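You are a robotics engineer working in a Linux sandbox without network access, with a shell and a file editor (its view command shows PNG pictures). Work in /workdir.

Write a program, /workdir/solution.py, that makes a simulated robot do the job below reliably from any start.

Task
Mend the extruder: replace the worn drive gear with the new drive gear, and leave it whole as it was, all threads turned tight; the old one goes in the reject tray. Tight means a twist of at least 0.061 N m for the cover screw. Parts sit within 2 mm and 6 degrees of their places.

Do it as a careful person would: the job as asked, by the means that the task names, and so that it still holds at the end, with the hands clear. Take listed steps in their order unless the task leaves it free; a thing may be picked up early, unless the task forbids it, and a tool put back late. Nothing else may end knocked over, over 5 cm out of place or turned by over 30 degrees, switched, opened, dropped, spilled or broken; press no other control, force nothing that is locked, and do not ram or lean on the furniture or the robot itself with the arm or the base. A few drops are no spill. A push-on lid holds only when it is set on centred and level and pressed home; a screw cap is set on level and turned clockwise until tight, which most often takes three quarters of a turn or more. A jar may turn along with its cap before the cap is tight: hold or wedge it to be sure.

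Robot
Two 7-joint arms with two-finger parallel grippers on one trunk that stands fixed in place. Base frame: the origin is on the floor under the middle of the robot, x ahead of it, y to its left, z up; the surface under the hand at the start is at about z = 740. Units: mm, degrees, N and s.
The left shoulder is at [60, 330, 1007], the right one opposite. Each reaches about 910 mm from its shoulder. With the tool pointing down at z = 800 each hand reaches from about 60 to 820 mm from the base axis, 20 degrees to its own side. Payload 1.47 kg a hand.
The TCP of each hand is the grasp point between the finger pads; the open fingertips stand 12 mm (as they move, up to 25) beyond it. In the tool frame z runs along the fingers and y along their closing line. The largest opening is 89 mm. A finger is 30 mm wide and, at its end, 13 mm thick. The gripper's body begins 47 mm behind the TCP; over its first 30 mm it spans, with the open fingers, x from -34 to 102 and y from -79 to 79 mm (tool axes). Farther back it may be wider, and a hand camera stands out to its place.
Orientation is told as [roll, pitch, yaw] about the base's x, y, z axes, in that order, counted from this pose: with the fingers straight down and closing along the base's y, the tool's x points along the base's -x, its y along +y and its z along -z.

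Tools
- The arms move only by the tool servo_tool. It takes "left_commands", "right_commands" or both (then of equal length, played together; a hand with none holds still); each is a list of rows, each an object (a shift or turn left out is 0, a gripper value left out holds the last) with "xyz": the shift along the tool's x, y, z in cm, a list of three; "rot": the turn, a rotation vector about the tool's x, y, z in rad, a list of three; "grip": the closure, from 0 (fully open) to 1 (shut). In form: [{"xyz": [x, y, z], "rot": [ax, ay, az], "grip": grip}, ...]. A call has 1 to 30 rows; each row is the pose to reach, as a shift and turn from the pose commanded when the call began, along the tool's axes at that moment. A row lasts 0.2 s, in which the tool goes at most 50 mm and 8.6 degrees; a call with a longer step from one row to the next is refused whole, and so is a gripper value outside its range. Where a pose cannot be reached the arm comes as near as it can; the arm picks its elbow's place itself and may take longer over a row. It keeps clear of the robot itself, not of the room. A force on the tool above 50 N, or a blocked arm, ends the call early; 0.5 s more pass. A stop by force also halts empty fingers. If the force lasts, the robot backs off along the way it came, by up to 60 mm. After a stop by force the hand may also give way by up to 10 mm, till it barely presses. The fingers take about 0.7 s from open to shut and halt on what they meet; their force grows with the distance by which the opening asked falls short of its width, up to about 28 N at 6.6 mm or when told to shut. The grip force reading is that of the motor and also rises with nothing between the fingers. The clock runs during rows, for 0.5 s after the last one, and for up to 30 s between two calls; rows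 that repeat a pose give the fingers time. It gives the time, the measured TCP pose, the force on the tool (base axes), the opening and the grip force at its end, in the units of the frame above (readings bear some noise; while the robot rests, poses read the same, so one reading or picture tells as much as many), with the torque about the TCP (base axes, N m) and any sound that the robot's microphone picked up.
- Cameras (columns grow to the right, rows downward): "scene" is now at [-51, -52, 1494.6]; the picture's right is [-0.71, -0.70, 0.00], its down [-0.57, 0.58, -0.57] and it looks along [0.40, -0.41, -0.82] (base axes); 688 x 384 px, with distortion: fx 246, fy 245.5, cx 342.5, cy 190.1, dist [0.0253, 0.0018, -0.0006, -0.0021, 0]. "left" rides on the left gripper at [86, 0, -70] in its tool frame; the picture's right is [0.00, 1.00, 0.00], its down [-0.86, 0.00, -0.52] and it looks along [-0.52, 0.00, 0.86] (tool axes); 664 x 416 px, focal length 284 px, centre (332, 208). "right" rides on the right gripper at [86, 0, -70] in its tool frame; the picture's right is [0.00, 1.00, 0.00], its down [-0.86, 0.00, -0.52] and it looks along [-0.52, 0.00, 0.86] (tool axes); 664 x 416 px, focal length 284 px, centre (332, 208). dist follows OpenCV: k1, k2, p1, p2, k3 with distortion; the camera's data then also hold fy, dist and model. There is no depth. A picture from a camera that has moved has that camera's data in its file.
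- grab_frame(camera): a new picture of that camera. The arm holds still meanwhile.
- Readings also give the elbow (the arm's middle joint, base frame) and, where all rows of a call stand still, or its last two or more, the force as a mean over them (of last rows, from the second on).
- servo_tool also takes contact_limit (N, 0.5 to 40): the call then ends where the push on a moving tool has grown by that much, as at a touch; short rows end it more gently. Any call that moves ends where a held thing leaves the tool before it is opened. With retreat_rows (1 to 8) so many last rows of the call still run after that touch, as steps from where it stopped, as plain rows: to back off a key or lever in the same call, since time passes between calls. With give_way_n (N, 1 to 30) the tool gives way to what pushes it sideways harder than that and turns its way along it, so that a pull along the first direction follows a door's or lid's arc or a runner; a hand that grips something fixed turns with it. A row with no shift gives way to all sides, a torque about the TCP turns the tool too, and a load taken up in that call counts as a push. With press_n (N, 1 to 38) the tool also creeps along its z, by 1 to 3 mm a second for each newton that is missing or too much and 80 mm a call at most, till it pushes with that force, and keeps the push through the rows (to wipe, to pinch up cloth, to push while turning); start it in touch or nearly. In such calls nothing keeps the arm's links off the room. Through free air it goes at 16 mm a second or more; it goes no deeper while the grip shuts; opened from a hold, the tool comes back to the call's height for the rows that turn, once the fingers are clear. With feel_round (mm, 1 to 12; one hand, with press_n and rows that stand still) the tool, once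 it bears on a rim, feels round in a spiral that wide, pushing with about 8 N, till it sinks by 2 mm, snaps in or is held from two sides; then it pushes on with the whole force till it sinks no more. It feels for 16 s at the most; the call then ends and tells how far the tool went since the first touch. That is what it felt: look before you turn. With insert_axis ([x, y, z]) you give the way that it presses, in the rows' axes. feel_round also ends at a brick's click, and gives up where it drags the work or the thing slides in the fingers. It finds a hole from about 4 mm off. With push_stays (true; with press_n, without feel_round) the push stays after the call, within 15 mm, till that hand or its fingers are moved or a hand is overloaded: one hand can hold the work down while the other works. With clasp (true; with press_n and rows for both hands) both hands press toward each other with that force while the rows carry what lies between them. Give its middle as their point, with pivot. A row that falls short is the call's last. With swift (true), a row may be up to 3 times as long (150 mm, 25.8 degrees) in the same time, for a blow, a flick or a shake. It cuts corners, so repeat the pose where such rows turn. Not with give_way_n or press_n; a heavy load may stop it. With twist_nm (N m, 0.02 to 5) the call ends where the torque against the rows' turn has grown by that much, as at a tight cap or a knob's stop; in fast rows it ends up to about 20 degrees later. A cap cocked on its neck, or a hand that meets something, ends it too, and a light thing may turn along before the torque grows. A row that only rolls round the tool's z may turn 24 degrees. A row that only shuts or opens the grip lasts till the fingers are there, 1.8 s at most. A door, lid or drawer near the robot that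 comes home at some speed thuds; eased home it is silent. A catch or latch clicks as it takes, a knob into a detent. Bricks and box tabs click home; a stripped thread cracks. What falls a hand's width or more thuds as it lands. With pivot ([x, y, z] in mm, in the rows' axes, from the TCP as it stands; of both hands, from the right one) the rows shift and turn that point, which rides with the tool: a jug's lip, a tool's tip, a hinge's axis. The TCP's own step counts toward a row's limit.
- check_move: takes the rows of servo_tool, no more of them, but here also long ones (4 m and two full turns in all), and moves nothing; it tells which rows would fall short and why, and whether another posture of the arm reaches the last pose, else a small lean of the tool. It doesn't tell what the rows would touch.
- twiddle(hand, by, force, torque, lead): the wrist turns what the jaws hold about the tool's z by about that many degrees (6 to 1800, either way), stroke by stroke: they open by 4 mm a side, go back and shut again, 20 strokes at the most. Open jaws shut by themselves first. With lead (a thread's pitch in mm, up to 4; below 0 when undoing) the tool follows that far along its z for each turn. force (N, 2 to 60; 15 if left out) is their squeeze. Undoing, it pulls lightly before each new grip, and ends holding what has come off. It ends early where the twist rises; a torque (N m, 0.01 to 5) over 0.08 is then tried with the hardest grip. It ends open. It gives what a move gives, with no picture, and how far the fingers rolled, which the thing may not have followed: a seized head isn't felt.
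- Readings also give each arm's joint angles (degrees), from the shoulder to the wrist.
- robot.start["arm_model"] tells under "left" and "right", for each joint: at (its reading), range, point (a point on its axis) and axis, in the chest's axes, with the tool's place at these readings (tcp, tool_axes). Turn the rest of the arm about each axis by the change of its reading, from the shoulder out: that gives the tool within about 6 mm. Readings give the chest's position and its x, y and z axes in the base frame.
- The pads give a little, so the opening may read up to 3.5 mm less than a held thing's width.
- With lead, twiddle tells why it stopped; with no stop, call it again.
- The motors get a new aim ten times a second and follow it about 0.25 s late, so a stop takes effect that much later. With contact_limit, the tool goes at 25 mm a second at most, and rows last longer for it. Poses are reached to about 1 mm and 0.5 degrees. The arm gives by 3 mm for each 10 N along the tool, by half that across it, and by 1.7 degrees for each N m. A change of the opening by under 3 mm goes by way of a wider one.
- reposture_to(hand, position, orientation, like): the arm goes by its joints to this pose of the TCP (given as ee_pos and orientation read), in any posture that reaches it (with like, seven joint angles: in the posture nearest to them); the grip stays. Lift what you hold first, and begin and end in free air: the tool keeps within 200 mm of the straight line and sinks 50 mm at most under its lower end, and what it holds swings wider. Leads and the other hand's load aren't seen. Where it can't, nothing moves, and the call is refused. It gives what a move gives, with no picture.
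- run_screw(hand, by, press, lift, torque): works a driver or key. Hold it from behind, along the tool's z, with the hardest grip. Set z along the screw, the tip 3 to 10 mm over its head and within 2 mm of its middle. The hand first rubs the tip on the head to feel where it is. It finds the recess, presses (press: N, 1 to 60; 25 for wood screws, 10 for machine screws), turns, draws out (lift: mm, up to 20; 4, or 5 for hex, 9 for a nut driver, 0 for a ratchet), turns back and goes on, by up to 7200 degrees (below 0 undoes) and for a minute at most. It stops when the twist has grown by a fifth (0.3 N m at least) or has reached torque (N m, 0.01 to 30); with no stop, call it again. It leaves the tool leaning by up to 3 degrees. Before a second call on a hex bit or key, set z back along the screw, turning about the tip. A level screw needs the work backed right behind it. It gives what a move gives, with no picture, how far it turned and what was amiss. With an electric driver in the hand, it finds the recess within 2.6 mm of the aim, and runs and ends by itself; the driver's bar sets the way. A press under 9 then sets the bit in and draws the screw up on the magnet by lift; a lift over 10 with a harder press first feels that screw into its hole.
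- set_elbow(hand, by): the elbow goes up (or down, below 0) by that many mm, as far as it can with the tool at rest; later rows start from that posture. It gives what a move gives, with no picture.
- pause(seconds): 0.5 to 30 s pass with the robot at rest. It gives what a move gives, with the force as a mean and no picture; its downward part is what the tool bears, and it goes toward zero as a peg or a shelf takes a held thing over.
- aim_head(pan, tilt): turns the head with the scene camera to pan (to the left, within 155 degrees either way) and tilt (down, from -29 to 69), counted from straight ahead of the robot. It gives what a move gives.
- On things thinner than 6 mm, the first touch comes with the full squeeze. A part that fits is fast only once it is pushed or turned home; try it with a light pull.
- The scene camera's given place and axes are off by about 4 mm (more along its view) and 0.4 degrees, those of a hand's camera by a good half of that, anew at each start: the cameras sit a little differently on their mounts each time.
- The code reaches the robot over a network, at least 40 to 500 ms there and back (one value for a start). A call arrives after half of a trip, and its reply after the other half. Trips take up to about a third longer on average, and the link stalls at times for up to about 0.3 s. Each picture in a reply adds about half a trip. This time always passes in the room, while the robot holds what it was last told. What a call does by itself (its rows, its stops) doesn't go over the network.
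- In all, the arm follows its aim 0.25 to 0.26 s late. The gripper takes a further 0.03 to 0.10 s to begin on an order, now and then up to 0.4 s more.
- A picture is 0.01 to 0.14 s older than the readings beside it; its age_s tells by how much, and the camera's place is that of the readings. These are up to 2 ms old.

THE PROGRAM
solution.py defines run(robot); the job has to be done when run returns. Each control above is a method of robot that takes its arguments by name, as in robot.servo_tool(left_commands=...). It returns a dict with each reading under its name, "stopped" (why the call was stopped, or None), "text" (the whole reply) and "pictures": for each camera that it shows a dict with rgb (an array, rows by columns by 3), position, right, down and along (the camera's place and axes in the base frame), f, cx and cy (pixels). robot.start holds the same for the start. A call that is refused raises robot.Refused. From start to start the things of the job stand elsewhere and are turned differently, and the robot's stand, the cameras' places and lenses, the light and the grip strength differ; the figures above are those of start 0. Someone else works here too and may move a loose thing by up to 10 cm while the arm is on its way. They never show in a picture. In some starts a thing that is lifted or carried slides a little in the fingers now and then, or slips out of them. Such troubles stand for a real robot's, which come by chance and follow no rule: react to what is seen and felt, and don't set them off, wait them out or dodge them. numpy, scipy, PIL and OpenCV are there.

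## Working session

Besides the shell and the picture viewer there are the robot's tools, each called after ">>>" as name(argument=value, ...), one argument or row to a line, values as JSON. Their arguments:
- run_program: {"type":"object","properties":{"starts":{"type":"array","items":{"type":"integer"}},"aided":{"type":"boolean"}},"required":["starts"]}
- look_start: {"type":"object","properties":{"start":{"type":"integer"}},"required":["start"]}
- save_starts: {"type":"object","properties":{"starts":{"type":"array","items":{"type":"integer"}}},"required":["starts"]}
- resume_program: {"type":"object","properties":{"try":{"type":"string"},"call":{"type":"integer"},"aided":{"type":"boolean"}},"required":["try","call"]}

Start 0 reads:
t: 0.0
left_ee_pos: [513.5, 2.0, 1026.8]
left_orientation: [0.0, 0.0, 0.0]
left_contact_force: [0.8, -0.4, -0.5]
left_moment: [-0.01, -0.01, 0.01]
left_width: 89.0
left_finger_force: 0.0
left_joint angles: [17.3, 17.4, 22.5, 86.3, -6.7, 77.6, -139.7]
left_elbow: [182.3, 270.2, 1272.3]
right_ee_pos: [452.6, -453.5, 1009.2]
right_orientation: [0.0, 0.0, 0.0]
right_contact_force: [0.2, -0.1, 0.1]
right_moment: [-0.01, 0.02, 0.01]
right_width: 89.0
right_finger_force: 0.0
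right_joint angles: [-75.4, -21.1, 50.7, 122.6, 17.0, 71.9, 148.0]
right_elbow: [79.5, -247.0, 1290.7]
chest position: [0.2, -0.1, 1007.0]
chest axes: [[1.0, 0.0004, 0.0], [-0.0004, 1.0, 0.0], [0.0, 0.0, 1.0]]
head pan, tilt: [-45.6, 55.0]
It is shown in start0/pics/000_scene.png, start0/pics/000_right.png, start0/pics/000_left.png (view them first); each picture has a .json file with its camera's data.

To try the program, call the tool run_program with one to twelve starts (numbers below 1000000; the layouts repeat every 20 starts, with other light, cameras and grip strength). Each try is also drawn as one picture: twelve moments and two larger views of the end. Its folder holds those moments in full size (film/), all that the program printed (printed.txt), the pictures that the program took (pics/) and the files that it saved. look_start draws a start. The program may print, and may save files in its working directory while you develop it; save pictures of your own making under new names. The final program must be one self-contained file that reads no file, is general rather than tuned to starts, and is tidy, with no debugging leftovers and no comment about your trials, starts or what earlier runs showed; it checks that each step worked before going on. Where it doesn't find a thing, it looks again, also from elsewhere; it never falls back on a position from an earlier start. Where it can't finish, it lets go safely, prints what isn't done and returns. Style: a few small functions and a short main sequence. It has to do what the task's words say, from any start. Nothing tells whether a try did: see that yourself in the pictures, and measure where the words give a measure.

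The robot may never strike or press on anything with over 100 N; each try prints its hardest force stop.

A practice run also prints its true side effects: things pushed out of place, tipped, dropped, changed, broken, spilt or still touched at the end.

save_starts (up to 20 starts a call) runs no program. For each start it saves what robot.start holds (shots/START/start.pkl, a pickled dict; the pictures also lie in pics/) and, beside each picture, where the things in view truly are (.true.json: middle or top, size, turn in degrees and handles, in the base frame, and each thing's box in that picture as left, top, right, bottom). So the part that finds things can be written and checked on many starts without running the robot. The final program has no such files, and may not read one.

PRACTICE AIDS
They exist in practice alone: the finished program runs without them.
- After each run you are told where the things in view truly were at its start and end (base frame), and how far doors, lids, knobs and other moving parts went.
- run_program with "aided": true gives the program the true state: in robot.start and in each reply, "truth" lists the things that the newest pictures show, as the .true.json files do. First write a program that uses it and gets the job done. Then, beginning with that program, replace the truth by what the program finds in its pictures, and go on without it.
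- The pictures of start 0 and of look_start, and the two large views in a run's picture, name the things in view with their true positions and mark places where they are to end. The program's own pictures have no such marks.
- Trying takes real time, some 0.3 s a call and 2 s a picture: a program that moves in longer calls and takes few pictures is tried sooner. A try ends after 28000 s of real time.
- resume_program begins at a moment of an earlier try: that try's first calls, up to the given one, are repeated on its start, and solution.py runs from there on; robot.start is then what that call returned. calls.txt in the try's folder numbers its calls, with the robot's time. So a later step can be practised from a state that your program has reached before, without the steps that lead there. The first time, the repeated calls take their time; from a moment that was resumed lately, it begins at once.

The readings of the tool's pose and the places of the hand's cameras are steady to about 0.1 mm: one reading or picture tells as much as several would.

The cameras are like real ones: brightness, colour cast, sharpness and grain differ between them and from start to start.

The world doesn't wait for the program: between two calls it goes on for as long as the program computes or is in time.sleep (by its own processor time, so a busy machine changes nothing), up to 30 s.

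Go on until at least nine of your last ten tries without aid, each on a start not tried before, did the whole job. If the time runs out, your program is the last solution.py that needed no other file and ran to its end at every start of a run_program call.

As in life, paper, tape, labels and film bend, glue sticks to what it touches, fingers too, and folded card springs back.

```bash
cd /workdir; ls -laR . | head -50; cat start0/pics/*.json; nproc; python3 -c "import cv2, scipy, numpy; print(cv2.__version__, scipy.__version__, numpy.__version__)"; python3 --version
```

```text
.:
total 16
drwxr-xr-x  4 agent agent 4096 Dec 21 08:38 .
drwxr-xr-x 22 root  root  4096 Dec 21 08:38 ..
drwxr-xr-x  2 agent agent 4096 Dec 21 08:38 pics
drwxr-xr-x  3 agent agent 4096 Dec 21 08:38 start0

./pics:
total 8
drwxr-xr-x 2 agent agent 4096 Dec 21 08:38 .
drwxr-xr-x 4 agent agent 4096 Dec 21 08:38 ..

./start0:
total 12
drwxr-xr-x 3 agent agent 4096 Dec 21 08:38 .
drwxr-xr-x 4 agent agent 4096 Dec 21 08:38 ..
drwxr-xr-x 2 agent agent 4096 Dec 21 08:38 pics

./start0/pics:
total 980
drwxr-xr-x 2 agent agent   4096 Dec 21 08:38 .
drwxr-xr-x 3 agent agent   4096 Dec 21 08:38 ..
-rw-r--r-- 1 agent agent    189 Jan  1  1970 000_left.json
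-rw-r--r-- 1 agent agent 309730 Jan  1  1970 000_left.png
-rw-r--r-- 1 agent agent    192 Jan  1  1970 000_right.json
-rw-r--r-- 1 agent agent 330812 Jan  1  1970 000_right.png
-rw-r--r-- 1 agent agent    273 Jan  1  1970 000_scene.json
-rw-r--r-- 1 agent agent 337526 Jan  1  1970 000_scene.png
{"position": [427.8, 2.3, 1096.7], "right": [0.0004, 1.0, 0.0003], "down": [0.8561, -0.0006, 0.5169], "along": [0.5169, -0.0, -0.8561], "f": 284.4, "cx": 332.0, "cy": 208.0, "age_s": 0.036}{"position": [366.8, -453.2, 1079.3], "right": [0.0007, 1.0, 0.0], "down": [0.8562, -0.0005, 0.5166], "along": [0.5166, -0.0004, -0.8562], "f": 284.4, "cx": 332.0, "cy": 208.0, "age_s": 0.051}{"position": [-51.0, -52.0, 1494.6], "right": [-0.7136, -0.7006, 0.0], "down": [-0.5737, 0.5844, -0.5738], "along": [0.402, -0.4095, -0.819], "f": 246.0, "cx": 342.5, "cy": 190.1, "fy": 245.5, "dist": [0.0253, 0.0018, -0.0006, -0.0021, 0], "model": "radial", "age_s": 0.05}2
4.12.0 1.16.1 2.3.5
Python 3.13.15
```

View /workdir/start0/pics/000_scene.png

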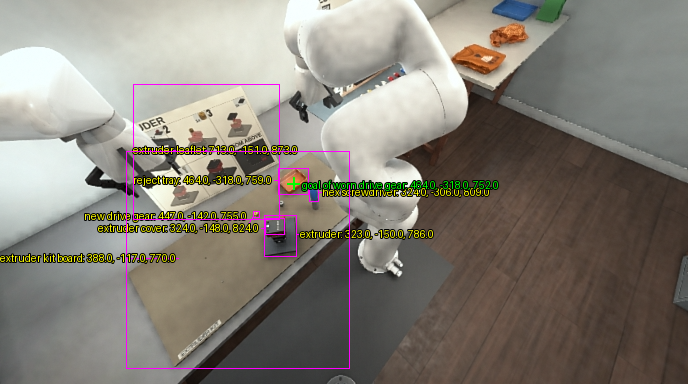

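View /workdir/start0/pics/000_right.png

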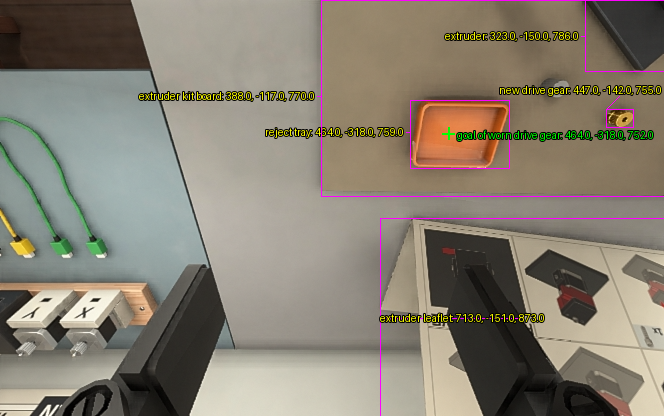

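View /workdir/start0/pics/000_left.png

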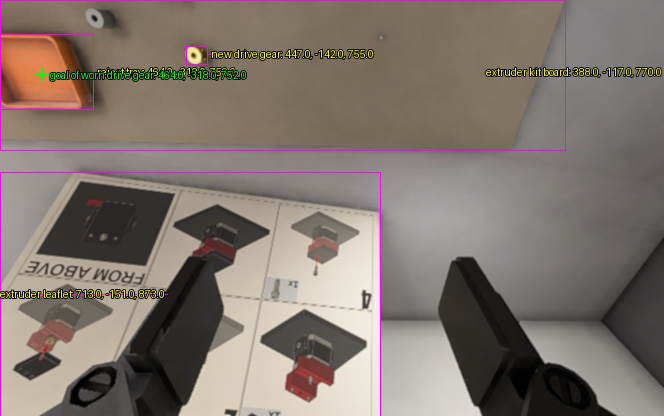

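>>> save_starts(
  starts=[0,1,2,3,4,5,6,7,8,9,10,11,12,13,14,15,16,17,18,19],
)

```text
shots/0: start.pkl, pics/000_scene.true.json, pics/000_right.true.json, pics/000_left.true.json
shots/1: start.pkl, pics/000_scene.true.json, pics/000_right.true.json, pics/000_left.true.json
shots/2: start.pkl, pics/000_scene.true.json, pics/000_right.true.json, pics/000_left.true.json
shots/3: start.pkl, pics/000_scene.true.json, pics/000_right.true.json, pics/000_left.true.json
shots/4: start.pkl, pics/000_scene.true.json, pics/000_right.true.json, pics/000_left.true.json
shots/5: start.pkl, pics/000_scene.true.json, pics/000_right.true.json, pics/000_left.true.json
shots/6: start.pkl, pics/000_scene.true.json, pics/000_right.true.json, pics/000_left.true.json
shots/7: start.pkl, pics/000_scene.true.json, pics/000_right.true.json, pics/000_left.true.json
shots/8: start.pkl, pics/000_scene.true.json, pics/000_right.true.json, pics/000_left.true.json
shots/9: start.pkl, pics/000_scene.true.json, pics/000_right.true.json, pics/000_left.true.json
shots/10: start.pkl, pics/000_scene.true.json, pics/000_right.true.json, pics/000_left.true.json
shots/11: start.pkl, pics/000_scene.true.json, pics/000_right.true.json, pics/000_left.true.json
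shots/12: start.pkl, pics/000_scene.true.json, pics/000_right.true.json, pics/000_left.true.json
shots/13: start.pkl, pics/000_scene.true.json, pics/000_right.true.json, pics/000_left.true.json
shots/14: start.pkl, pics/000_scene.true.json, pics/000_right.true.json, pics/000_left.true.json
shots/15: start.pkl, pics/000_scene.true.json, pics/000_right.true.json, pics/000_left.true.json
shots/16: start.pkl, pics/000_scene.true.json, pics/000_right.true.json, pics/000_left.true.json
shots/17: start.pkl, pics/000_scene.true.json, pics/000_right.true.json, pics/000_left.true.json
shots/18: start.pkl, pics/000_scene.true.json, pics/000_right.true.json, pics/000_left.true.json
shots/19: start.pkl, pics/000_scene.true.json, pics/000_right.true.json, pics/000_left.true.json
```

>>> look_start(
  start=1,
)

```text
t: 0.0
left_ee_pos: [384.1, 258.2, 1104.2]
left_orientation: [0.0, 0.0, 0.0]
left_contact_force: [0.0, 0.1, 0.4]
left_moment: [0.04, -0.01, 0.0]
left_width: 88.8
left_finger_force: 0.2
left_joint angles: [69.0, -39.0, -37.5, 119.4, -22.5, 93.1, -143.0]
left_elbow: [36.5, 482.3, 1261.4]
right_ee_pos: [378.2, -102.2, 1076.7]
right_orientation: [0.0, 0.0, 0.0]
right_contact_force: [0.2, -0.7, 0.4]
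right_moment: [0.01, -0.02, -0.04]
right_width: 88.8
right_finger_force: 0.1
right_joint angles: [53.5, -17.7, -15.1, 116.3, -4.6, 80.9, -140.2]
right_elbow: [45.8, -370.9, 1302.0]
chest position: [-0.2, 0.0, 1007.1]
chest axes: [[1.0, 0.0004, 0.0], [-0.0004, 1.0, 0.0], [0.0, 0.0, 1.0]]
head pan, tilt: [-6.2, 57.1]
pictures: runs/002_start1/pics/000_scene.png, runs/002_start1/pics/000_right.png, runs/002_start1/pics/000_left.png
```

```bash
cd /workdir; cat shots/0/pics/000_scene.true.json; echo; python3 -c "
import pickle
d=pickle.load(open('shots/0/start.pkl','rb'))
for k,v in d.items():
    if k=='pictures':
        for c,p in v.items(): print(c,{a:(b.shape if hasattr(b,'shape') and a=='rgb' else b) for a,b in p.items()})
    else: print(k,v)
"
```

```text
{"time_s": 0.0, "things": [{"name": "extruder", "centre": [323.0, -150.0, 786.0], "size": [120.0, 100.0, 77.0], "yaw": -37.0, "tilt": 0, "foot_top_z": [748.0, 825.0], "box": [264, 215, 296, 256]}, {"name": "extruder cover", "centre": [324.0, -148.0, 824.0], "size": [42.0, 55.0, 9.0], "yaw": -37.0, "tilt": 0, "foot_top_z": [820.0, 829.0], "box": [265, 218, 284, 234]}, {"name": "new drive gear", "centre": [447.0, -142.0, 755.0], "size": [16.0, 16.0, 15.0], "yaw": -79.0, "tilt": 0, "foot_top_z": [748.0, 763.0], "box": [253, 211, 259, 217]}, {"name": "reject", "top": [464.0, -318.0, 752.0], "size": [84.0, 64.0], "yaw": -91.0}, {"name": "hex screwdriver", "centre": [324.0, -306.0, 809.0], "size": [27.0, 23.0, 118.0], "yaw": -91.0, "tilt": 0, "foot_top_z": [750.0, 868.0], "box": [309, 185, 318, 201]}, {"name": "reject tray", "centre": [464.0, -318.0, 759.0], "size": [90.0, 70.0, 22.0], "yaw": -91.0, "tilt": 0, "foot_top_z": [748.0, 770.0], "box": [278, 168, 308, 194]}, {"name": "extruder leaflet", "centre": [713.0, -151.0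, 873.0], "size": [420.0, 193.0, 265.0], "yaw": -99.0, "tilt": 0, "foot_top_z": [740.0, 1005.0], "box": [133, 84, 279, 219]}, {"name": "extruder kit board", "centre": [388.0, -117.0, 770.0], "size": [700.0, 320.0, 60.0], "yaw": -91.0, "tilt": 0, "foot_top_z": [740.0, 800.0], "box": [126, 151, 349, 368]}]}
stopped None
text t: 0.0
left_ee_pos: [513.5, 2.0, 1026.8]
left_orientation: [0.0, 0.0, 0.0]
left_contact_force: [0.8, -0.4, -0.5]
left_moment: [-0.01, -0.01, 0.01]
left_width: 89.0
left_finger_force: 0.0
left_joint angles: [17.3, 17.4, 22.5, 86.3, -6.7, 77.6, -139.7]
left_elbow: [182.3, 270.2, 1272.3]
right_ee_pos: [452.6, -453.5, 1009.2]
right_orientation: [0.0, 0.0, 0.0]
right_contact_force: [0.2, -0.1, 0.1]
right_moment: [-0.01, 0.02, 0.01]
right_width: 89.0
right_finger_force: 0.0
right_joint angles: [-75.4, -21.1, 50.7, 122.6, 17.0, 71.9, 148.0]
right_elbow: [79.5, -247.0, 1290.7]
chest position: [0.2, -0.1, 1007.0]
chest axes: [[1.0, 0.0004, 0.0], [-0.0004, 1.0, 0.0], [0.0, 0.0, 1.0]]
head pan, tilt: [-45.6, 55.0]
t 0.0
left_ee_pos [513.5, 2.0, 1026.8]
left_orientation [0.0, 0.0, 0.0]
left_contact_force [0.8, -0.4, -0.5]
left_moment [-0.01, -0.01, 0.01]
left_width 89.0
left_finger_force 0.0
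left_joint angles [17.3, 17.4, 22.5, 86.3, -6.7, 77.6, -139.7]
left_elbow [182.3, 270.2, 1272.3]
right_ee_pos [452.6, -453.5, 1009.2]
right_orientation [0.0, 0.0, 0.0]
right_contact_force [0.2, -0.1, 0.1]
right_moment [-0.01, 0.02, 0.01]
right_width 89.0
right_finger_force 0.0
right_joint angles [-75.4, -21.1, 50.7, 122.6, 17.0, 71.9, 148.0]
right_elbow [79.5, -247.0, 1290.7]
chest position [0.2, -0.1, 1007.0]
chest axes [[1.0, 0.0004, 0.0], [-0.0004, 1.0, 0.0], [0.0, 0.0, 1.0]]
head pan, tilt [-45.6, 55.0]
scene {'position': array([ -51. ,  -52. , 1494.6]), 'right': array([-0.7136, -0.7006,  0.    ]), 'down': array([-0.5737,  0.5844, -0.5738]), 'along': array([ 0.402 , -0.4095, -0.819 ]), 'f': 246.0, 'cx': 342.5, 'cy': 190.1, 'fy': 245.5, 'dist': array([ 0.0253,  0.0018, -0.0006, -0.0021,  0.    ]), 'model': 'radial', 'age_s': 0.05, 'rgb': (384, 688, 3)}
right {'position': array([ 366.8, -453.2, 1079.3]), 'right': array([7.e-04, 1.e+00, 0.e+00]), 'down': array([ 8.562e-01, -5.000e-04,  5.166e-01]), 'along': array([ 5.166e-01, -4.000e-04, -8.562e-01]), 'f': 284.4, 'cx': 332.0, 'cy': 208.0, 'age_s': 0.051, 'rgb': (416, 664, 3)}
left {'position': array([ 427.8,    2.3, 1096.7]), 'right': array([4.e-04, 1.e+00, 3.e-04]), 'down': array([ 8.561e-01, -6.000e-04,  5.169e-01]), 'along': array([ 0.5169, -0.    , -0.8561]), 'f': 284.4, 'cx': 332.0, 'cy': 208.0, 'age_s': 0.036, 'rgb': (416, 664, 3)}
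arm_model {'left': {'at': [17.31, 17.39, 22.46, 86.35, -6.72, 77.59, -139.69], 'range': [[-175.0, 175.0], [-116.0, 118.0], [-175.0, 175.0], [-3.0, 181.0], [-175.0, 175.0], [-95.0, 178.0], [-175.0, 175.0]], 'point': [[60.0, 330.0, 0.0], [60.0, 330.0, 0.0], [143.6, 303.9, 279.6], [181.8, 271.0, 265.1], [455.5, 51.0, 266.7], [455.5, 51.0, 266.7], [513.5, 1.8, 169.7]], 'axis': [[0.0, 0.0, -1.0], [0.2975, 0.9547, 0.0], [-0.2854, 0.0889, -0.9543], [0.623, 0.7739, -0.1142], [-0.745, 0.6315, 0.2149], [0.6466, 0.7629, 0.0], [-0.0001, 0.0, 1.0]], 'slides': [False, False, False, False, False, False, False], 'tcp': [513.5, 1.8, 19.9], 'tool_axes': [[-1.0, -0.0005, -0.0001], [-0.0005, 1.0, 0.0], [0.0001, 0.0, -1.0]]}, 'right': {'at': [-75.35, -21.05, 50.73, 122.59, 17.01, 71.87, 147.97], 'range': [[-175.0, 175.0], [-116.0, 118.0], [-175.0, 175.0], [-3.0, 181.0], [-175.0, 175.0], [-95.0, 178.0], [-175.0, 175.0]], 'point': [[60.0, -330.0, 0.0], [60.0, -330.0, 0.0], [33.4, -228.2, 273.4], [80.5, -247.9, 285.4], [388.1, -413.4, 249.2], [388.1, -413.4, 249.2], [452.6, -453.7, 152.2]], 'axis': [[0.0, 0.0, 1.0], [0.9675, 0.2529, 0.0], [-0.0908, 0.3476, 0.9332], [0.4297, 0.8591, -0.2781], [0.8059, -0.5038, -0.3111], [0.5301, 0.848, 0.0], [0.0, 0.0, -1.0]], 'slides': [False, False, False, False, False, False, False], 'tcp': [452.6, -453.7, 2.5], 'tool_axes': [[-1.0, -0.0003, 0.0], [-0.0003, 1.0, 0.0], [0.0, 0.0, -1.0]]}}
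```

View /workdir/runs/002_start1/pics/000_scene.png

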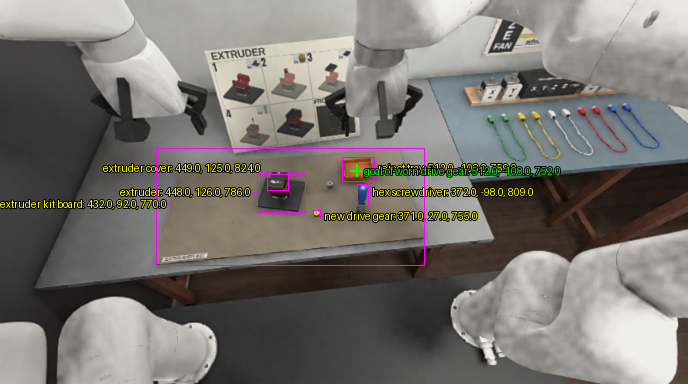

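View /workdir/runs/002_start1/pics/000_right.png

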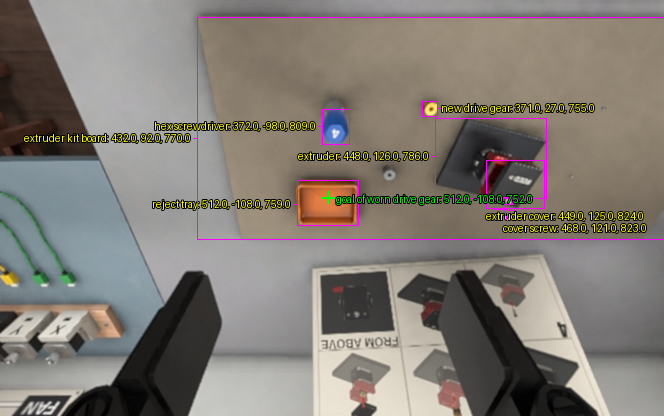

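```bash
cd /workdir; cat > tab.py <<'E'
import json,glob,pickle,numpy as np
for s in range(20):
    T={}
    for f in glob.glob(f'shots/{s}/pics/*.true.json'):
        for t in json.load(open(f))['things']: T[t['name']]=t
    d=pickle.load(open(f'shots/{s}/start.pkl','rb'))
    print('---',s,d['left_ee_pos'],d['right_ee_pos'],d['head pan, tilt'],d['chest position'], d['left_orientation'],d['right_orientation'])
    for n,t in T.items():
        print('   ',n,t.get('centre',t.get('top')),t['size'],t['yaw'],t.get('tilt'),t.get('foot_top_z'), {k:v for k,v in t.items() if k not in('name','centre','top','size','yaw','tilt','foot_top_z','box')})
E
python3 tab.py
```

```text
--- 0 [513.5, 2.0, 1026.8] [452.6, -453.5, 1009.2] [-45.6, 55.0] [0.2, -0.1, 1007.0] [0.0, 0.0, 0.0] [0.0, 0.0, 0.0]
    extruder [323.0, -150.0, 786.0] [120.0, 100.0, 77.0] -37.0 0 [748.0, 825.0] {}
    extruder cover [324.0, -148.0, 824.0] [42.0, 55.0, 9.0] -37.0 0 [820.0, 829.0] {}
    new drive gear [447.0, -142.0, 755.0] [16.0, 16.0, 15.0] -79.0 0 [748.0, 763.0] {}
    reject [464.0, -318.0, 752.0] [84.0, 64.0] -91.0 None None {}
    hex screwdriver [324.0, -306.0, 809.0] [27.0, 23.0, 118.0] -91.0 0 [750.0, 868.0] {}
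    reject tray [464.0, -318.0, 759.0] [90.0, 70.0, 22.0] -91.0 0 [748.0, 770.0] {}
    extruder leaflet [713.0, -151.0, 873.0] [420.0, 193.0, 265.0] -99.0 0 [740.0, 1005.0] {}
    extruder kit board [388.0, -117.0, 770.0] [700.0, 320.0, 60.0] -91.0 0 [740.0, 800.0] {}
--- 1 [384.1, 258.2, 1104.2] [378.2, -102.2, 1076.7] [-6.2, 57.1] [-0.2, 0.0, 1007.1] [0.0, 0.0, 0.0] [0.0, 0.0, 0.0]
    extruder [448.0, 126.0, 786.0] [120.0, 100.0, 77.0] -104.0 0 [748.0, 825.0] {}
    extruder cover [449.0, 125.0, 824.0] [42.0, 55.0, 9.0] -104.0 0 [820.0, 829.0] {}
    new drive gear [371.0, 27.0, 755.0] [16.0, 16.0, 15.0] 11.0 0 [748.0, 763.0] {}
    cover screw [468.0, 121.0, 823.0] [8.0, 8.0, 21.0] -104.0 0 [813.0, 834.0] {}
    reject [512.0, -108.0, 752.0] [84.0, 64.0] -90.0 None None {}
    hex screwdriver [372.0, -98.0, 809.0] [27.0, 23.0, 118.0] -90.0 0 [750.0, 868.0] {}
    reject tray [512.0, -108.0, 759.0] [90.0, 70.0, 22.0] -90.0 0 [748.0, 770.0] {}
    extruder kit board [432.0, 92.0, 770.0] [700.0, 320.0, 60.0] -90.0 0 [740.0, 800.0] {}
--- 2 [350.4, 174.7, 1107.0] [439.1, -145.6, 1040.5] [4.8, 59.6] [0.2, -0.0, 1007.1] [0.0, 0.0, 0.0] [0.0, 0.0, 0.0]
    extruder [437.0, 26.0, 786.0] [120.0, 100.0, 77.0] -64.0 0 [748.0, 825.0] {}
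    extruder cover [439.0, 26.0, 824.0] [42.0, 55.0, 9.0] -64.0 0 [820.0, 829.0] {}
    new drive gear [253.0, 117.0, 755.0] [16.0, 16.0, 15.0] 148.0 0 [748.0, 763.0] {}
    cover screw [456.0, 35.0, 823.0] [8.0, 8.0, 21.0] -64.0 0 [813.0, 834.0] {}
    reject [465.0, -171.0, 752.0] [84.0, 64.0] -91.0 None None {}
    hex screwdriver [325.0, -159.0, 809.0] [27.0, 23.0, 118.0] -91.0 0 [750.0, 868.0] {}
    reject tray [465.0, -171.0, 759.0] [90.0, 70.0, 22.0] -91.0 0 [748.0, 770.0] {}
    extruder kit board [387.0, 30.0, 770.0] [700.0, 320.0, 60.0] -91.0 0 [740.0, 800.0] {}
    extruder leaflet [679.0, 24.0, 873.0] [420.0, 193.0, 265.0] -90.0 0 [740.0, 1005.0] {}
--- 3 [460.7, 44.5, 1029.6] [542.5, -353.1, 1020.4] [-11.2, 56.7] [0.1, 0.0, 1006.8] [0.0, 0.0, 0.0] [0.0, -0.1, 0.1]
    extruder [468.0, -54.0, 786.0] [120.0, 100.0, 77.0] -106.0 0 [748.0, 825.0] {}
    extruder cover [469.0, -55.0, 824.0] [42.0, 55.0, 9.0] -106.0 0 [820.0, 829.0] {}
    new drive gear [340.0, -147.0, 755.0] [16.0, 16.0, 15.0] 67.0 0 [748.0, 763.0] {}
    cover screw [488.0, -60.0, 823.0] [8.0, 8.0, 21.0] -106.0 0 [813.0, 834.0] {}
    reject [507.0, -295.0, 752.0] [84.0, 64.0] -90.0 None None {}
    hex screwdriver [367.0, -285.0, 809.0] [27.0, 23.0, 118.0] -90.0 0 [750.0, 868.0] {}
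    reject tray [507.0, -295.0, 759.0] [90.0, 70.0, 22.0] -90.0 0 [748.0, 770.0] {}
    extruder kit board [427.0, -95.0, 770.0] [700.0, 320.0, 60.0] -90.0 0 [740.0, 800.0] {}
    extruder leaflet [737.0, -25.0, 873.0] [420.0, 193.0, 265.0] -97.0 0 [740.0, 1005.0] {}
--- 4 [401.5, 230.1, 1061.6] [449.2, -111.2, 1019.3] [-4.3, 58.2] [-0.1, 0.0, 1007.2] [0.0, 0.0, 0.0] [0.0, 0.0, 0.0]
    extruder [462.0, 119.0, 786.0] [120.0, 100.0, 77.0] -133.0 0 [748.0, 825.0] {}
    extruder cover [463.0, 118.0, 824.0] [42.0, 55.0, 9.0] -133.0 0 [820.0, 829.0] {}
    new drive gear [337.0, 152.0, 755.0] [16.0, 16.0, 15.0] -93.0 0 [748.0, 763.0] {}
    cover screw [477.0, 104.0, 823.0] [8.0, 8.0, 21.0] -133.0 0 [813.0, 834.0] {}
    reject [473.0, -112.0, 752.0] [84.0, 64.0] -93.0 None None {}
    hex screwdriver [333.0, -96.0, 809.0] [27.0, 23.0, 118.0] -93.0 0 [750.0, 868.0] {}
    reject tray [473.0, -112.0, 759.0] [90.0, 70.0, 22.0] -93.0 0 [748.0, 770.0] {}
    extruder kit board [402.0, 91.0, 770.0] [700.0, 320.0, 60.0] -93.0 0 [740.0, 800.0] {}
    extruder leaflet [730.0, 111.0, 873.0] [420.0, 193.0, 265.0] -88.0 0 [740.0, 1005.0] {}
--- 5 [381.0, 90.0, 1079.7] [371.3, -276.1, 1072.5] [-11.7, 56.4] [0.2, 0.0, 1006.9] [0.0, 0.0, 0.0] [0.0, 0.0, 0.0]
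    extruder [415.0, -64.0, 786.0] [120.0, 100.0, 77.0] -77.0 0 [748.0, 825.0] {}
    extruder cover [417.0, -64.0, 824.0] [42.0, 55.0, 9.0] -77.0 0 [820.0, 829.0] {}
    new drive gear [322.0, -78.0, 755.0] [16.0, 16.0, 15.0] -111.0 0 [748.0, 763.0] {}
    cover screw [436.0, -59.0, 823.0] [8.0, 8.0, 21.0] -77.0 0 [813.0, 834.0] {}
    reject [522.0, -232.0, 752.0] [84.0, 64.0] -89.0 None None {}
    hex screwdriver [382.0, -224.0, 809.0] [27.0, 23.0, 118.0] -89.0 0 [750.0, 868.0] {}
    reject tray [522.0, -232.0, 759.0] [90.0, 70.0, 22.0] -89.0 0 [748.0, 770.0] {}
    extruder kit board [440.0, -33.0, 770.0] [700.0, 320.0, 60.0] -89.0 0 [740.0, 800.0] {}
--- 6 [490.6, 307.1, 1004.1] [441.9, -137.5, 1009.3] [-1.3, 57.9] [0.2, 0.2, 1007.0] [0.0, 0.0, 0.1] [0.0, 0.0, 0.0]
    extruder [461.0, 42.0, 787.0] [120.0, 100.0, 77.0] -94.0 1 [748.0, 827.0] {}
    extruder cover [462.0, 42.0, 825.0] [42.0, 55.0, 9.0] -94.0 1 [821.0, 830.0] {}
    new drive gear [339.0, 104.0, 755.0] [16.0, 16.0, 15.0] -58.0 0 [748.0, 763.0] {}
    cover screw [482.0, 40.0, 824.0] [8.0, 8.0, 21.0] -94.0 1 [814.0, 835.0] {}
    reject [469.0, -83.0, 752.0] [84.0, 64.0] 1.0 None None {}
    hex screwdriver [373.0, -257.0, 809.0] [27.0, 23.0, 118.0] -92.0 0 [750.0, 868.0] {}
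    reject tray [469.0, -83.0, 759.0] [90.0, 70.0, 22.0] 1.0 0 [748.0, 770.0] {}
    extruder kit board [438.0, -69.0, 770.0] [700.0, 320.0, 60.0] -92.0 0 [740.0, 800.0] {}
    extruder leaflet [785.0, -86.0, 873.0] [420.0, 193.0, 265.0] -77.0 0 [740.0, 1005.0] {}
--- 7 [441.3, 474.0, 1096.7] [462.6, 7.4, 1034.4] [16.6, 59.7] [-0.0, 0.1, 1007.0] [0.0, -0.1, 0.0] [0.0, 0.0, 0.0]
    extruder [327.0, 82.0, 786.0] [120.0, 100.0, 77.0] -94.0 0 [748.0, 825.0] {}
    extruder cover [328.0, 82.0, 824.0] [42.0, 55.0, 9.0] -94.0 0 [820.0, 829.0] {}
    new drive gear [306.0, 369.0, 755.0] [16.0, 16.0, 15.0] 15.0 0 [748.0, 763.0] {}
    reject [455.0, 199.0, 752.0] [84.0, 64.0] 74.0 None None {}
    hex screwdriver [335.0, -21.0, 809.0] [27.0, 23.0, 118.0] -91.0 0 [750.0, 868.0] {}
    extruder kit board [399.0, 168.0, 770.0] [700.0, 320.0, 60.0] -91.0 0 [740.0, 800.0] {}
    reject tray [455.0, 199.0, 759.0] [90.0, 70.0, 22.0] 74.0 0 [748.0, 770.0] {}
    extruder leaflet [717.0, 169.0, 873.0] [420.0, 193.0, 265.0] -99.0 0 [740.0, 1005.0] {}
--- 8 [384.1, 258.2, 1110.9] [455.8, -80.3, 1011.0] [10.4, 52.4] [0.0, 0.1, 1006.9] [0.0, 0.0, 0.0] [0.0, 0.0, 0.0]
    extruder [601.0, 94.0, 786.0] [120.0, 100.0, 77.0] -111.0 0 [748.0, 825.0] {}
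    extruder cover [602.0, 94.0, 824.0] [42.0, 55.0, 9.0] -111.0 0 [820.0, 829.0] {}
    new drive gear [385.0, 208.0, 755.0] [16.0, 16.0, 15.0] -126.0 0 [748.0, 763.0] {}
    reject [457.0, -19.0, 752.0] [84.0, 64.0] 155.0 None None {}
    hex screwdriver [482.0, -147.0, 809.0] [27.0, 23.0, 118.0] -90.0 0 [750.0, 868.0] {}
    reject tray [457.0, -19.0, 759.0] [90.0, 70.0, 22.0] 155.0 0 [748.0, 770.0] {}
    extruder kit board [543.0, 43.0, 770.0] [700.0, 320.0, 60.0] -90.0 0 [740.0, 800.0] {}
--- 9 [476.4, 336.0, 1028.0] [432.2, -165.5, 1001.6] [6.5, 51.0] [0.0, -0.1, 1007.1] [0.0, 0.0, 0.1] [0.0, 0.0, 0.0]
    extruder [536.0, 47.0, 786.0] [120.0, 100.0, 77.0] -72.0 0 [748.0, 825.0] {}
    extruder cover [537.0, 48.0, 824.0] [42.0, 55.0, 9.0] -72.0 0 [820.0, 829.0] {}
    new drive gear [464.0, 336.0, 755.0] [16.0, 16.0, 15.0] -10.0 0 [748.0, 763.0] {}
    cover screw [556.0, 54.0, 823.0] [8.0, 8.0, 21.0] -72.0 0 [813.0, 834.0] {}
    reject [640.0, -109.0, 752.0] [84.0, 64.0] -90.0 None None {}
    hex screwdriver [500.0, -99.0, 809.0] [27.0, 23.0, 118.0] -90.0 0 [750.0, 868.0] {}
    reject tray [640.0, -109.0, 759.0] [90.0, 70.0, 22.0] -90.0 0 [748.0, 770.0] {}
    extruder kit board [560.0, 91.0, 770.0] [700.0, 320.0, 60.0] -90.0 0 [740.0, 800.0] {}
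--- 10 [403.3, 227.0, 1100.1] [389.1, -43.6, 1084.9] [11.1, 52.8] [-0.1, -0.1, 1007.1] [0.0, 0.0, 0.0] [0.0, 0.0, 0.0]
    extruder [490.0, 153.0, 786.0] [120.0, 100.0, 77.0] -94.0 0 [748.0, 825.0] {}
    extruder cover [491.0, 153.0, 824.0] [42.0, 55.0, 9.0] -94.0 0 [820.0, 829.0] {}
    new drive gear [503.0, 63.0, 755.0] [16.0, 16.0, 15.0] 83.0 0 [748.0, 763.0] {}
    cover screw [511.0, 151.0, 823.0] [8.0, 8.0, 21.0] -94.0 0 [813.0, 834.0] {}
    reject [540.0, -89.0, 752.0] [84.0, 64.0] -90.0 None None {}
    hex screwdriver [400.0, -80.0, 809.0] [27.0, 23.0, 118.0] -90.0 0 [750.0, 868.0] {}
    reject tray [540.0, -89.0, 759.0] [90.0, 70.0, 22.0] -90.0 0 [748.0, 770.0] {}
    extruder kit board [458.0, 111.0, 770.0] [700.0, 320.0, 60.0] -90.0 0 [740.0, 800.0] {}
--- 11 [357.6, 159.7, 1102.2] [589.2, -287.0, 1004.9] [-24.2, 49.5] [-0.1, 0.2, 1007.1] [0.0, 0.0, 0.0] [0.0, 0.0, 0.0]
    extruder [503.0, 29.0, 786.0] [120.0, 100.0, 77.0] -39.0 0 [748.0, 825.0] {}
    extruder cover [504.0, 31.0, 824.0] [42.0, 55.0, 9.0] -39.0 0 [820.0, 829.0] {}
    new drive gear [400.0, 52.0, 755.0] [16.0, 16.0, 15.0] 56.0 0 [748.0, 763.0] {}
    cover screw [516.0, 46.0, 823.0] [8.0, 8.0, 21.0] -39.0 0 [813.0, 834.0] {}
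    reject [533.0, -180.0, 752.0] [84.0, 64.0] -91.0 None None {}
    reject tray [533.0, -180.0, 759.0] [90.0, 70.0, 22.0] -91.0 0 [748.0, 770.0] {}
    hex screwdriver [393.0, -168.0, 809.0] [27.0, 23.0, 118.0] -91.0 0 [750.0, 868.0] {}
    extruder kit board [456.0, 21.0, 770.0] [700.0, 320.0, 60.0] -91.0 0 [740.0, 800.0] {}
    extruder leaflet [769.0, 69.0, 873.0] [420.0, 193.0, 265.0] -95.0 0 [740.0, 1005.0] {}
--- 12 [367.4, 281.5, 1081.9] [383.6, -78.5, 1098.5] [12.6, 54.8] [-0.1, -0.0, 1007.0] [0.0, 0.0, 0.0] [0.0, 0.0, 0.0]
    extruder [468.0, 54.0, 786.0] [120.0, 100.0, 77.0] -97.0 0 [748.0, 825.0] {}
    extruder cover [469.0, 53.0, 824.0] [42.0, 55.0, 9.0] -97.0 0 [820.0, 829.0] {}
    new drive gear [522.0, 368.0, 755.0] [16.0, 16.0, 15.0] 154.0 0 [748.0, 763.0] {}
    cover screw [489.0, 51.0, 823.0] [8.0, 8.0, 21.0] -97.0 0 [813.0, 834.0] {}
    reject [586.0, -72.0, 752.0] [84.0, 64.0] -91.0 None None {}
    hex screwdriver [446.0, -59.0, 809.0] [27.0, 23.0, 118.0] -91.0 0 [750.0, 868.0] {}
    extruder kit board [510.0, 130.0, 770.0] [700.0, 320.0, 60.0] -91.0 0 [740.0, 800.0] {}
    reject tray [586.0, -72.0, 759.0] [90.0, 70.0, 22.0] -91.0 0 [748.0, 770.0] {}
--- 13 [412.1, 420.2, 1045.9] [559.4, -33.4, 1020.3] [11.2, 52.7] [0.1, 0.1, 1007.0] [0.0, 0.0, 0.0] [0.0, 0.0, 0.0]
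    extruder [519.0, 207.0, 786.0] [120.0, 100.0, 77.0] -101.0 0 [748.0, 825.0] {}
    extruder cover [521.0, 207.0, 824.0] [42.0, 55.0, 9.0] -101.0 0 [820.0, 829.0] {}
    new drive gear [382.0, 348.0, 755.0] [16.0, 16.0, 15.0] -143.0 0 [748.0, 763.0] {}
    cover screw [540.0, 203.0, 823.0] [8.0, 8.0, 21.0] -101.0 0 [813.0, 834.0] {}
    reject [569.0, -68.0, 752.0] [84.0, 64.0] -92.0 None None {}
    hex screwdriver [429.0, -54.0, 809.0] [27.0, 23.0, 118.0] -92.0 0 [750.0, 868.0] {}
    reject tray [569.0, -68.0, 759.0] [90.0, 70.0, 22.0] -92.0 0 [748.0, 770.0] {}
    extruder leaflet [799.0, -23.0, 873.0] [420.0, 193.0, 265.0] -93.0 0 [740.0, 1005.0] {}
    extruder kit board [494.0, 134.0, 770.0] [700.0, 320.0, 60.0] -92.0 0 [740.0, 800.0] {}
--- 14 [433.1, 163.4, 1038.4] [385.9, -255.0, 1103.3] [10.1, 63.9] [0.1, 0.1, 1007.2] [0.0, 0.0, 0.0] [0.0, 0.0, 0.1]
    extruder [428.0, -61.0, 786.0] [120.0, 100.0, 77.0] -78.0 0 [748.0, 825.0] {}
    extruder cover [430.0, -61.0, 824.0] [42.0, 55.0, 9.0] -78.0 0 [820.0, 829.0] {}
    new drive gear [326.0, 115.0, 755.0] [16.0, 16.0, 15.0] 67.0 0 [748.0, 763.0] {}
    cover screw [449.0, -57.0, 823.0] [8.0, 8.0, 21.0] -78.0 0 [813.0, 834.0] {}
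    reject [269.0, -127.0, 752.0] [84.0, 64.0] 24.0 None None {}
    hex screwdriver [329.0, -299.0, 809.0] [27.0, 23.0, 118.0] -89.0 0 [750.0, 868.0] {}
    extruder kit board [385.0, -108.0, 770.0] [700.0, 320.0, 60.0] -89.0 0 [740.0, 800.0] {}
    reject tray [269.0, -127.0, 759.0] [90.0, 70.0, 22.0] 24.0 0 [748.0, 770.0] {}
    extruder leaflet [733.0, -169.0, 873.0] [420.0, 193.0, 265.0] -84.0 0 [740.0, 1005.0] {}
--- 15 [398.7, 235.2, 1035.1] [428.5, -175.3, 1052.1] [4.9, 57.5] [-0.2, 0.2, 1006.9] [0.0, 0.0, 0.0] [0.0, -0.1, 0.0]
    extruder [467.0, 70.0, 786.0] [120.0, 100.0, 77.0] -65.0 0 [748.0, 825.0] {}
    extruder cover [468.0, 70.0, 824.0] [42.0, 55.0, 9.0] -65.0 0 [820.0, 829.0] {}
    new drive gear [462.0, -67.0, 755.0] [16.0, 16.0, 15.0] 133.0 0 [748.0, 763.0] {}
    cover screw [486.0, 79.0, 823.0] [8.0, 8.0, 21.0] -65.0 0 [813.0, 834.0] {}
    reject [380.0, -77.0, 752.0] [84.0, 64.0] -125.0 None None {}
    hex screwdriver [382.0, -212.0, 809.0] [27.0, 23.0, 118.0] -89.0 0 [750.0, 868.0] {}
    reject tray [380.0, -77.0, 759.0] [90.0, 70.0, 22.0] -125.0 0 [748.0, 770.0] {}
    extruder kit board [438.0, -21.0, 770.0] [700.0, 320.0, 60.0] -89.0 0 [740.0, 800.0] {}
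    extruder leaflet [777.0, -48.0, 873.0] [420.0, 193.0, 265.0] -98.0 0 [740.0, 1005.0] {}
--- 16 [374.6, 113.9, 1097.7] [406.4, -221.2, 1081.1] [0.7, 53.5] [-0.0, -0.1, 1007.1] [0.0, 0.0, 0.0] [0.0, 0.0, 0.0]
    extruder [548.0, -15.0, 786.0] [120.0, 100.0, 77.0] -139.0 0 [748.0, 825.0] {}
    extruder cover [549.0, -16.0, 824.0] [42.0, 55.0, 9.0] -139.0 0 [820.0, 829.0] {}
    new drive gear [409.0, 66.0, 755.0] [16.0, 16.0, 15.0] -66.0 0 [748.0, 763.0] {}
    cover screw [562.0, -31.0, 823.0] [8.0, 8.0, 21.0] -139.0 0 [813.0, 834.0] {}
    reject [442.0, -199.0, 752.0] [84.0, 64.0] -83.0 None None {}
    hex screwdriver [430.0, -291.0, 809.0] [27.0, 23.0, 118.0] -92.0 0 [750.0, 868.0] {}
    reject tray [442.0, -199.0, 759.0] [90.0, 70.0, 22.0] -83.0 0 [748.0, 770.0] {}
    extruder kit board [497.0, -103.0, 770.0] [700.0, 320.0, 60.0] -92.0 0 [740.0, 800.0] {}
--- 17 [369.0, 279.2, 1076.7] [488.4, -50.1, 1027.8] [9.8, 56.6] [-0.1, -0.2, 1007.0] [0.0, 0.0, 0.0] [0.0, 0.0, 0.0]
    extruder [466.0, 107.0, 786.0] [120.0, 100.0, 77.0] -76.0 0 [748.0, 825.0] {}
    extruder cover [467.0, 107.0, 824.0] [42.0, 55.0, 9.0] -76.0 0 [820.0, 829.0] {}
    new drive gear [446.0, 259.0, 755.0] [16.0, 16.0, 15.0] -109.0 0 [748.0, 763.0] {}
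    cover screw [486.0, 112.0, 823.0] [8.0, 8.0, 21.0] -76.0 0 [813.0, 834.0] {}
    reject [401.0, -42.0, 752.0] [84.0, 64.0] 78.0 None None {}
    hex screwdriver [372.0, -158.0, 809.0] [27.0, 23.0, 118.0] -91.0 0 [750.0, 868.0] {}
    reject tray [401.0, -42.0, 759.0] [90.0, 70.0, 22.0] 78.0 0 [748.0, 770.0] {}
    extruder kit board [434.0, 31.0, 770.0] [700.0, 320.0, 60.0] -91.0 0 [740.0, 800.0] {}
    extruder leaflet [757.0, -165.0, 873.0] [420.0, 193.0, 265.0] -84.0 0 [740.0, 1005.0] {}
--- 18 [403.9, 226.1, 1070.7] [374.6, -114.0, 1067.3] [11.2, 57.5] [0.0, 0.0, 1007.1] [0.0, 0.0, 0.0] [0.0, 0.0, 0.0]
    extruder [435.0, 62.0, 786.0] [120.0, 100.0, 77.0] -84.0 0 [748.0, 825.0] {}
    extruder cover [437.0, 62.0, 824.0] [42.0, 55.0, 9.0] -84.0 0 [820.0, 829.0] {}
    new drive gear [414.0, 166.0, 755.0] [16.0, 16.0, 15.0] -91.0 0 [748.0, 763.0] {}
    cover screw [456.0, 64.0, 823.0] [8.0, 8.0, 21.0] -84.0 0 [813.0, 834.0] {}
    reject [539.0, -144.0, 752.0] [84.0, 64.0] -87.0 None None {}
    hex screwdriver [398.0, -141.0, 809.0] [27.0, 23.0, 118.0] -87.0 0 [750.0, 868.0] {}
    reject tray [539.0, -144.0, 759.0] [90.0, 70.0, 22.0] -87.0 0 [748.0, 770.0] {}
    extruder kit board [448.0, 52.0, 770.0] [700.0, 320.0, 60.0] -87.0 0 [740.0, 800.0] {}
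    extruder leaflet [758.0, 138.0, 873.0] [420.0, 193.0, 265.0] -94.0 0 [740.0, 1005.0] {}
--- 19 [413.7, 394.0, 1020.6] [462.3, -21.0, 1005.0] [19.1, 56.5] [0.0, 0.1, 1006.9] [0.1, -0.1, 0.0] [0.0, 0.0, 0.0]
    extruder [508.0, 144.0, 786.0] [120.0, 100.0, 77.0] -129.0 0 [748.0, 825.0] {}
    extruder cover [509.0, 143.0, 824.0] [42.0, 55.0, 9.0] -129.0 0 [820.0, 829.0] {}
    new drive gear [344.0, 225.0, 755.0] [16.0, 16.0, 15.0] -176.0 0 [748.0, 763.0] {}
    cover screw [524.0, 130.0, 823.0] [8.0, 8.0, 21.0] -129.0 0 [813.0, 834.0] {}
    reject [346.0, 93.0, 752.0] [84.0, 64.0] 141.0 None None {}
    hex screwdriver [378.0, -124.0, 809.0] [27.0, 23.0, 118.0] -92.0 0 [750.0, 868.0] {}
    extruder kit board [446.0, 64.0, 770.0] [700.0, 320.0, 60.0] -92.0 0 [740.0, 800.0] {}
    reject tray [346.0, 93.0, 759.0] [90.0, 70.0, 22.0] 141.0 0 [748.0, 770.0] {}
    extruder leaflet [769.0, 125.0, 873.0] [420.0, 193.0, 265.0] -101.0 0 [740.0, 1005.0] {}
```

```bash
cd /workdir; cat > mont.py <<'E'
import sys,cv2,numpy as np
# usage: mont.py out cols scale files...
out=sys.argv[1]; cols=int(sys.argv[2]); sc=float(sys.argv[3])
ims=[cv2.imread(f) for f in sys.argv[4:]]
ims=[cv2.resize(i,None,fx=sc,fy=sc,interpolation=cv2.INTER_CUBIC if sc>1 else cv2.INTER_AREA) for i in ims]
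h=max(i.shape[0] for i in ims); w=max(i.shape[1] for i in ims)
rows=(len(ims)+cols-1)//cols
M=np.zeros((rows*h,cols*w,3),np.uint8)
for k,i in enumerate(ims):
    r,c=divmod(k,cols); M[r*h:r*h+i.shape[0],c*w:c*w+i.shape[1]]=i
    cv2.putText(M,sys.argv[4+k][-28:],(c*w+3,r*h+12),0,0.4,(0,255,255),1)
cv2.imwrite(out,M)
E
mkdir -p v; ls shots/0/pics; python3 mont.py v/a.png 3 0.9 shots/{2,3,4,5,6,7,8,9,10}/pics/000_scene.png;  python3 mont.py v/b.png 3 0.9 shots/{2,3,4,5,6,7,8,9,10}/pics/000_right.png
```

```text
000_left.json
000_left.png
000_left.true.json
000_right.json
000_right.png
000_right.true.json
000_scene.json
000_scene.png
000_scene.true.json
```

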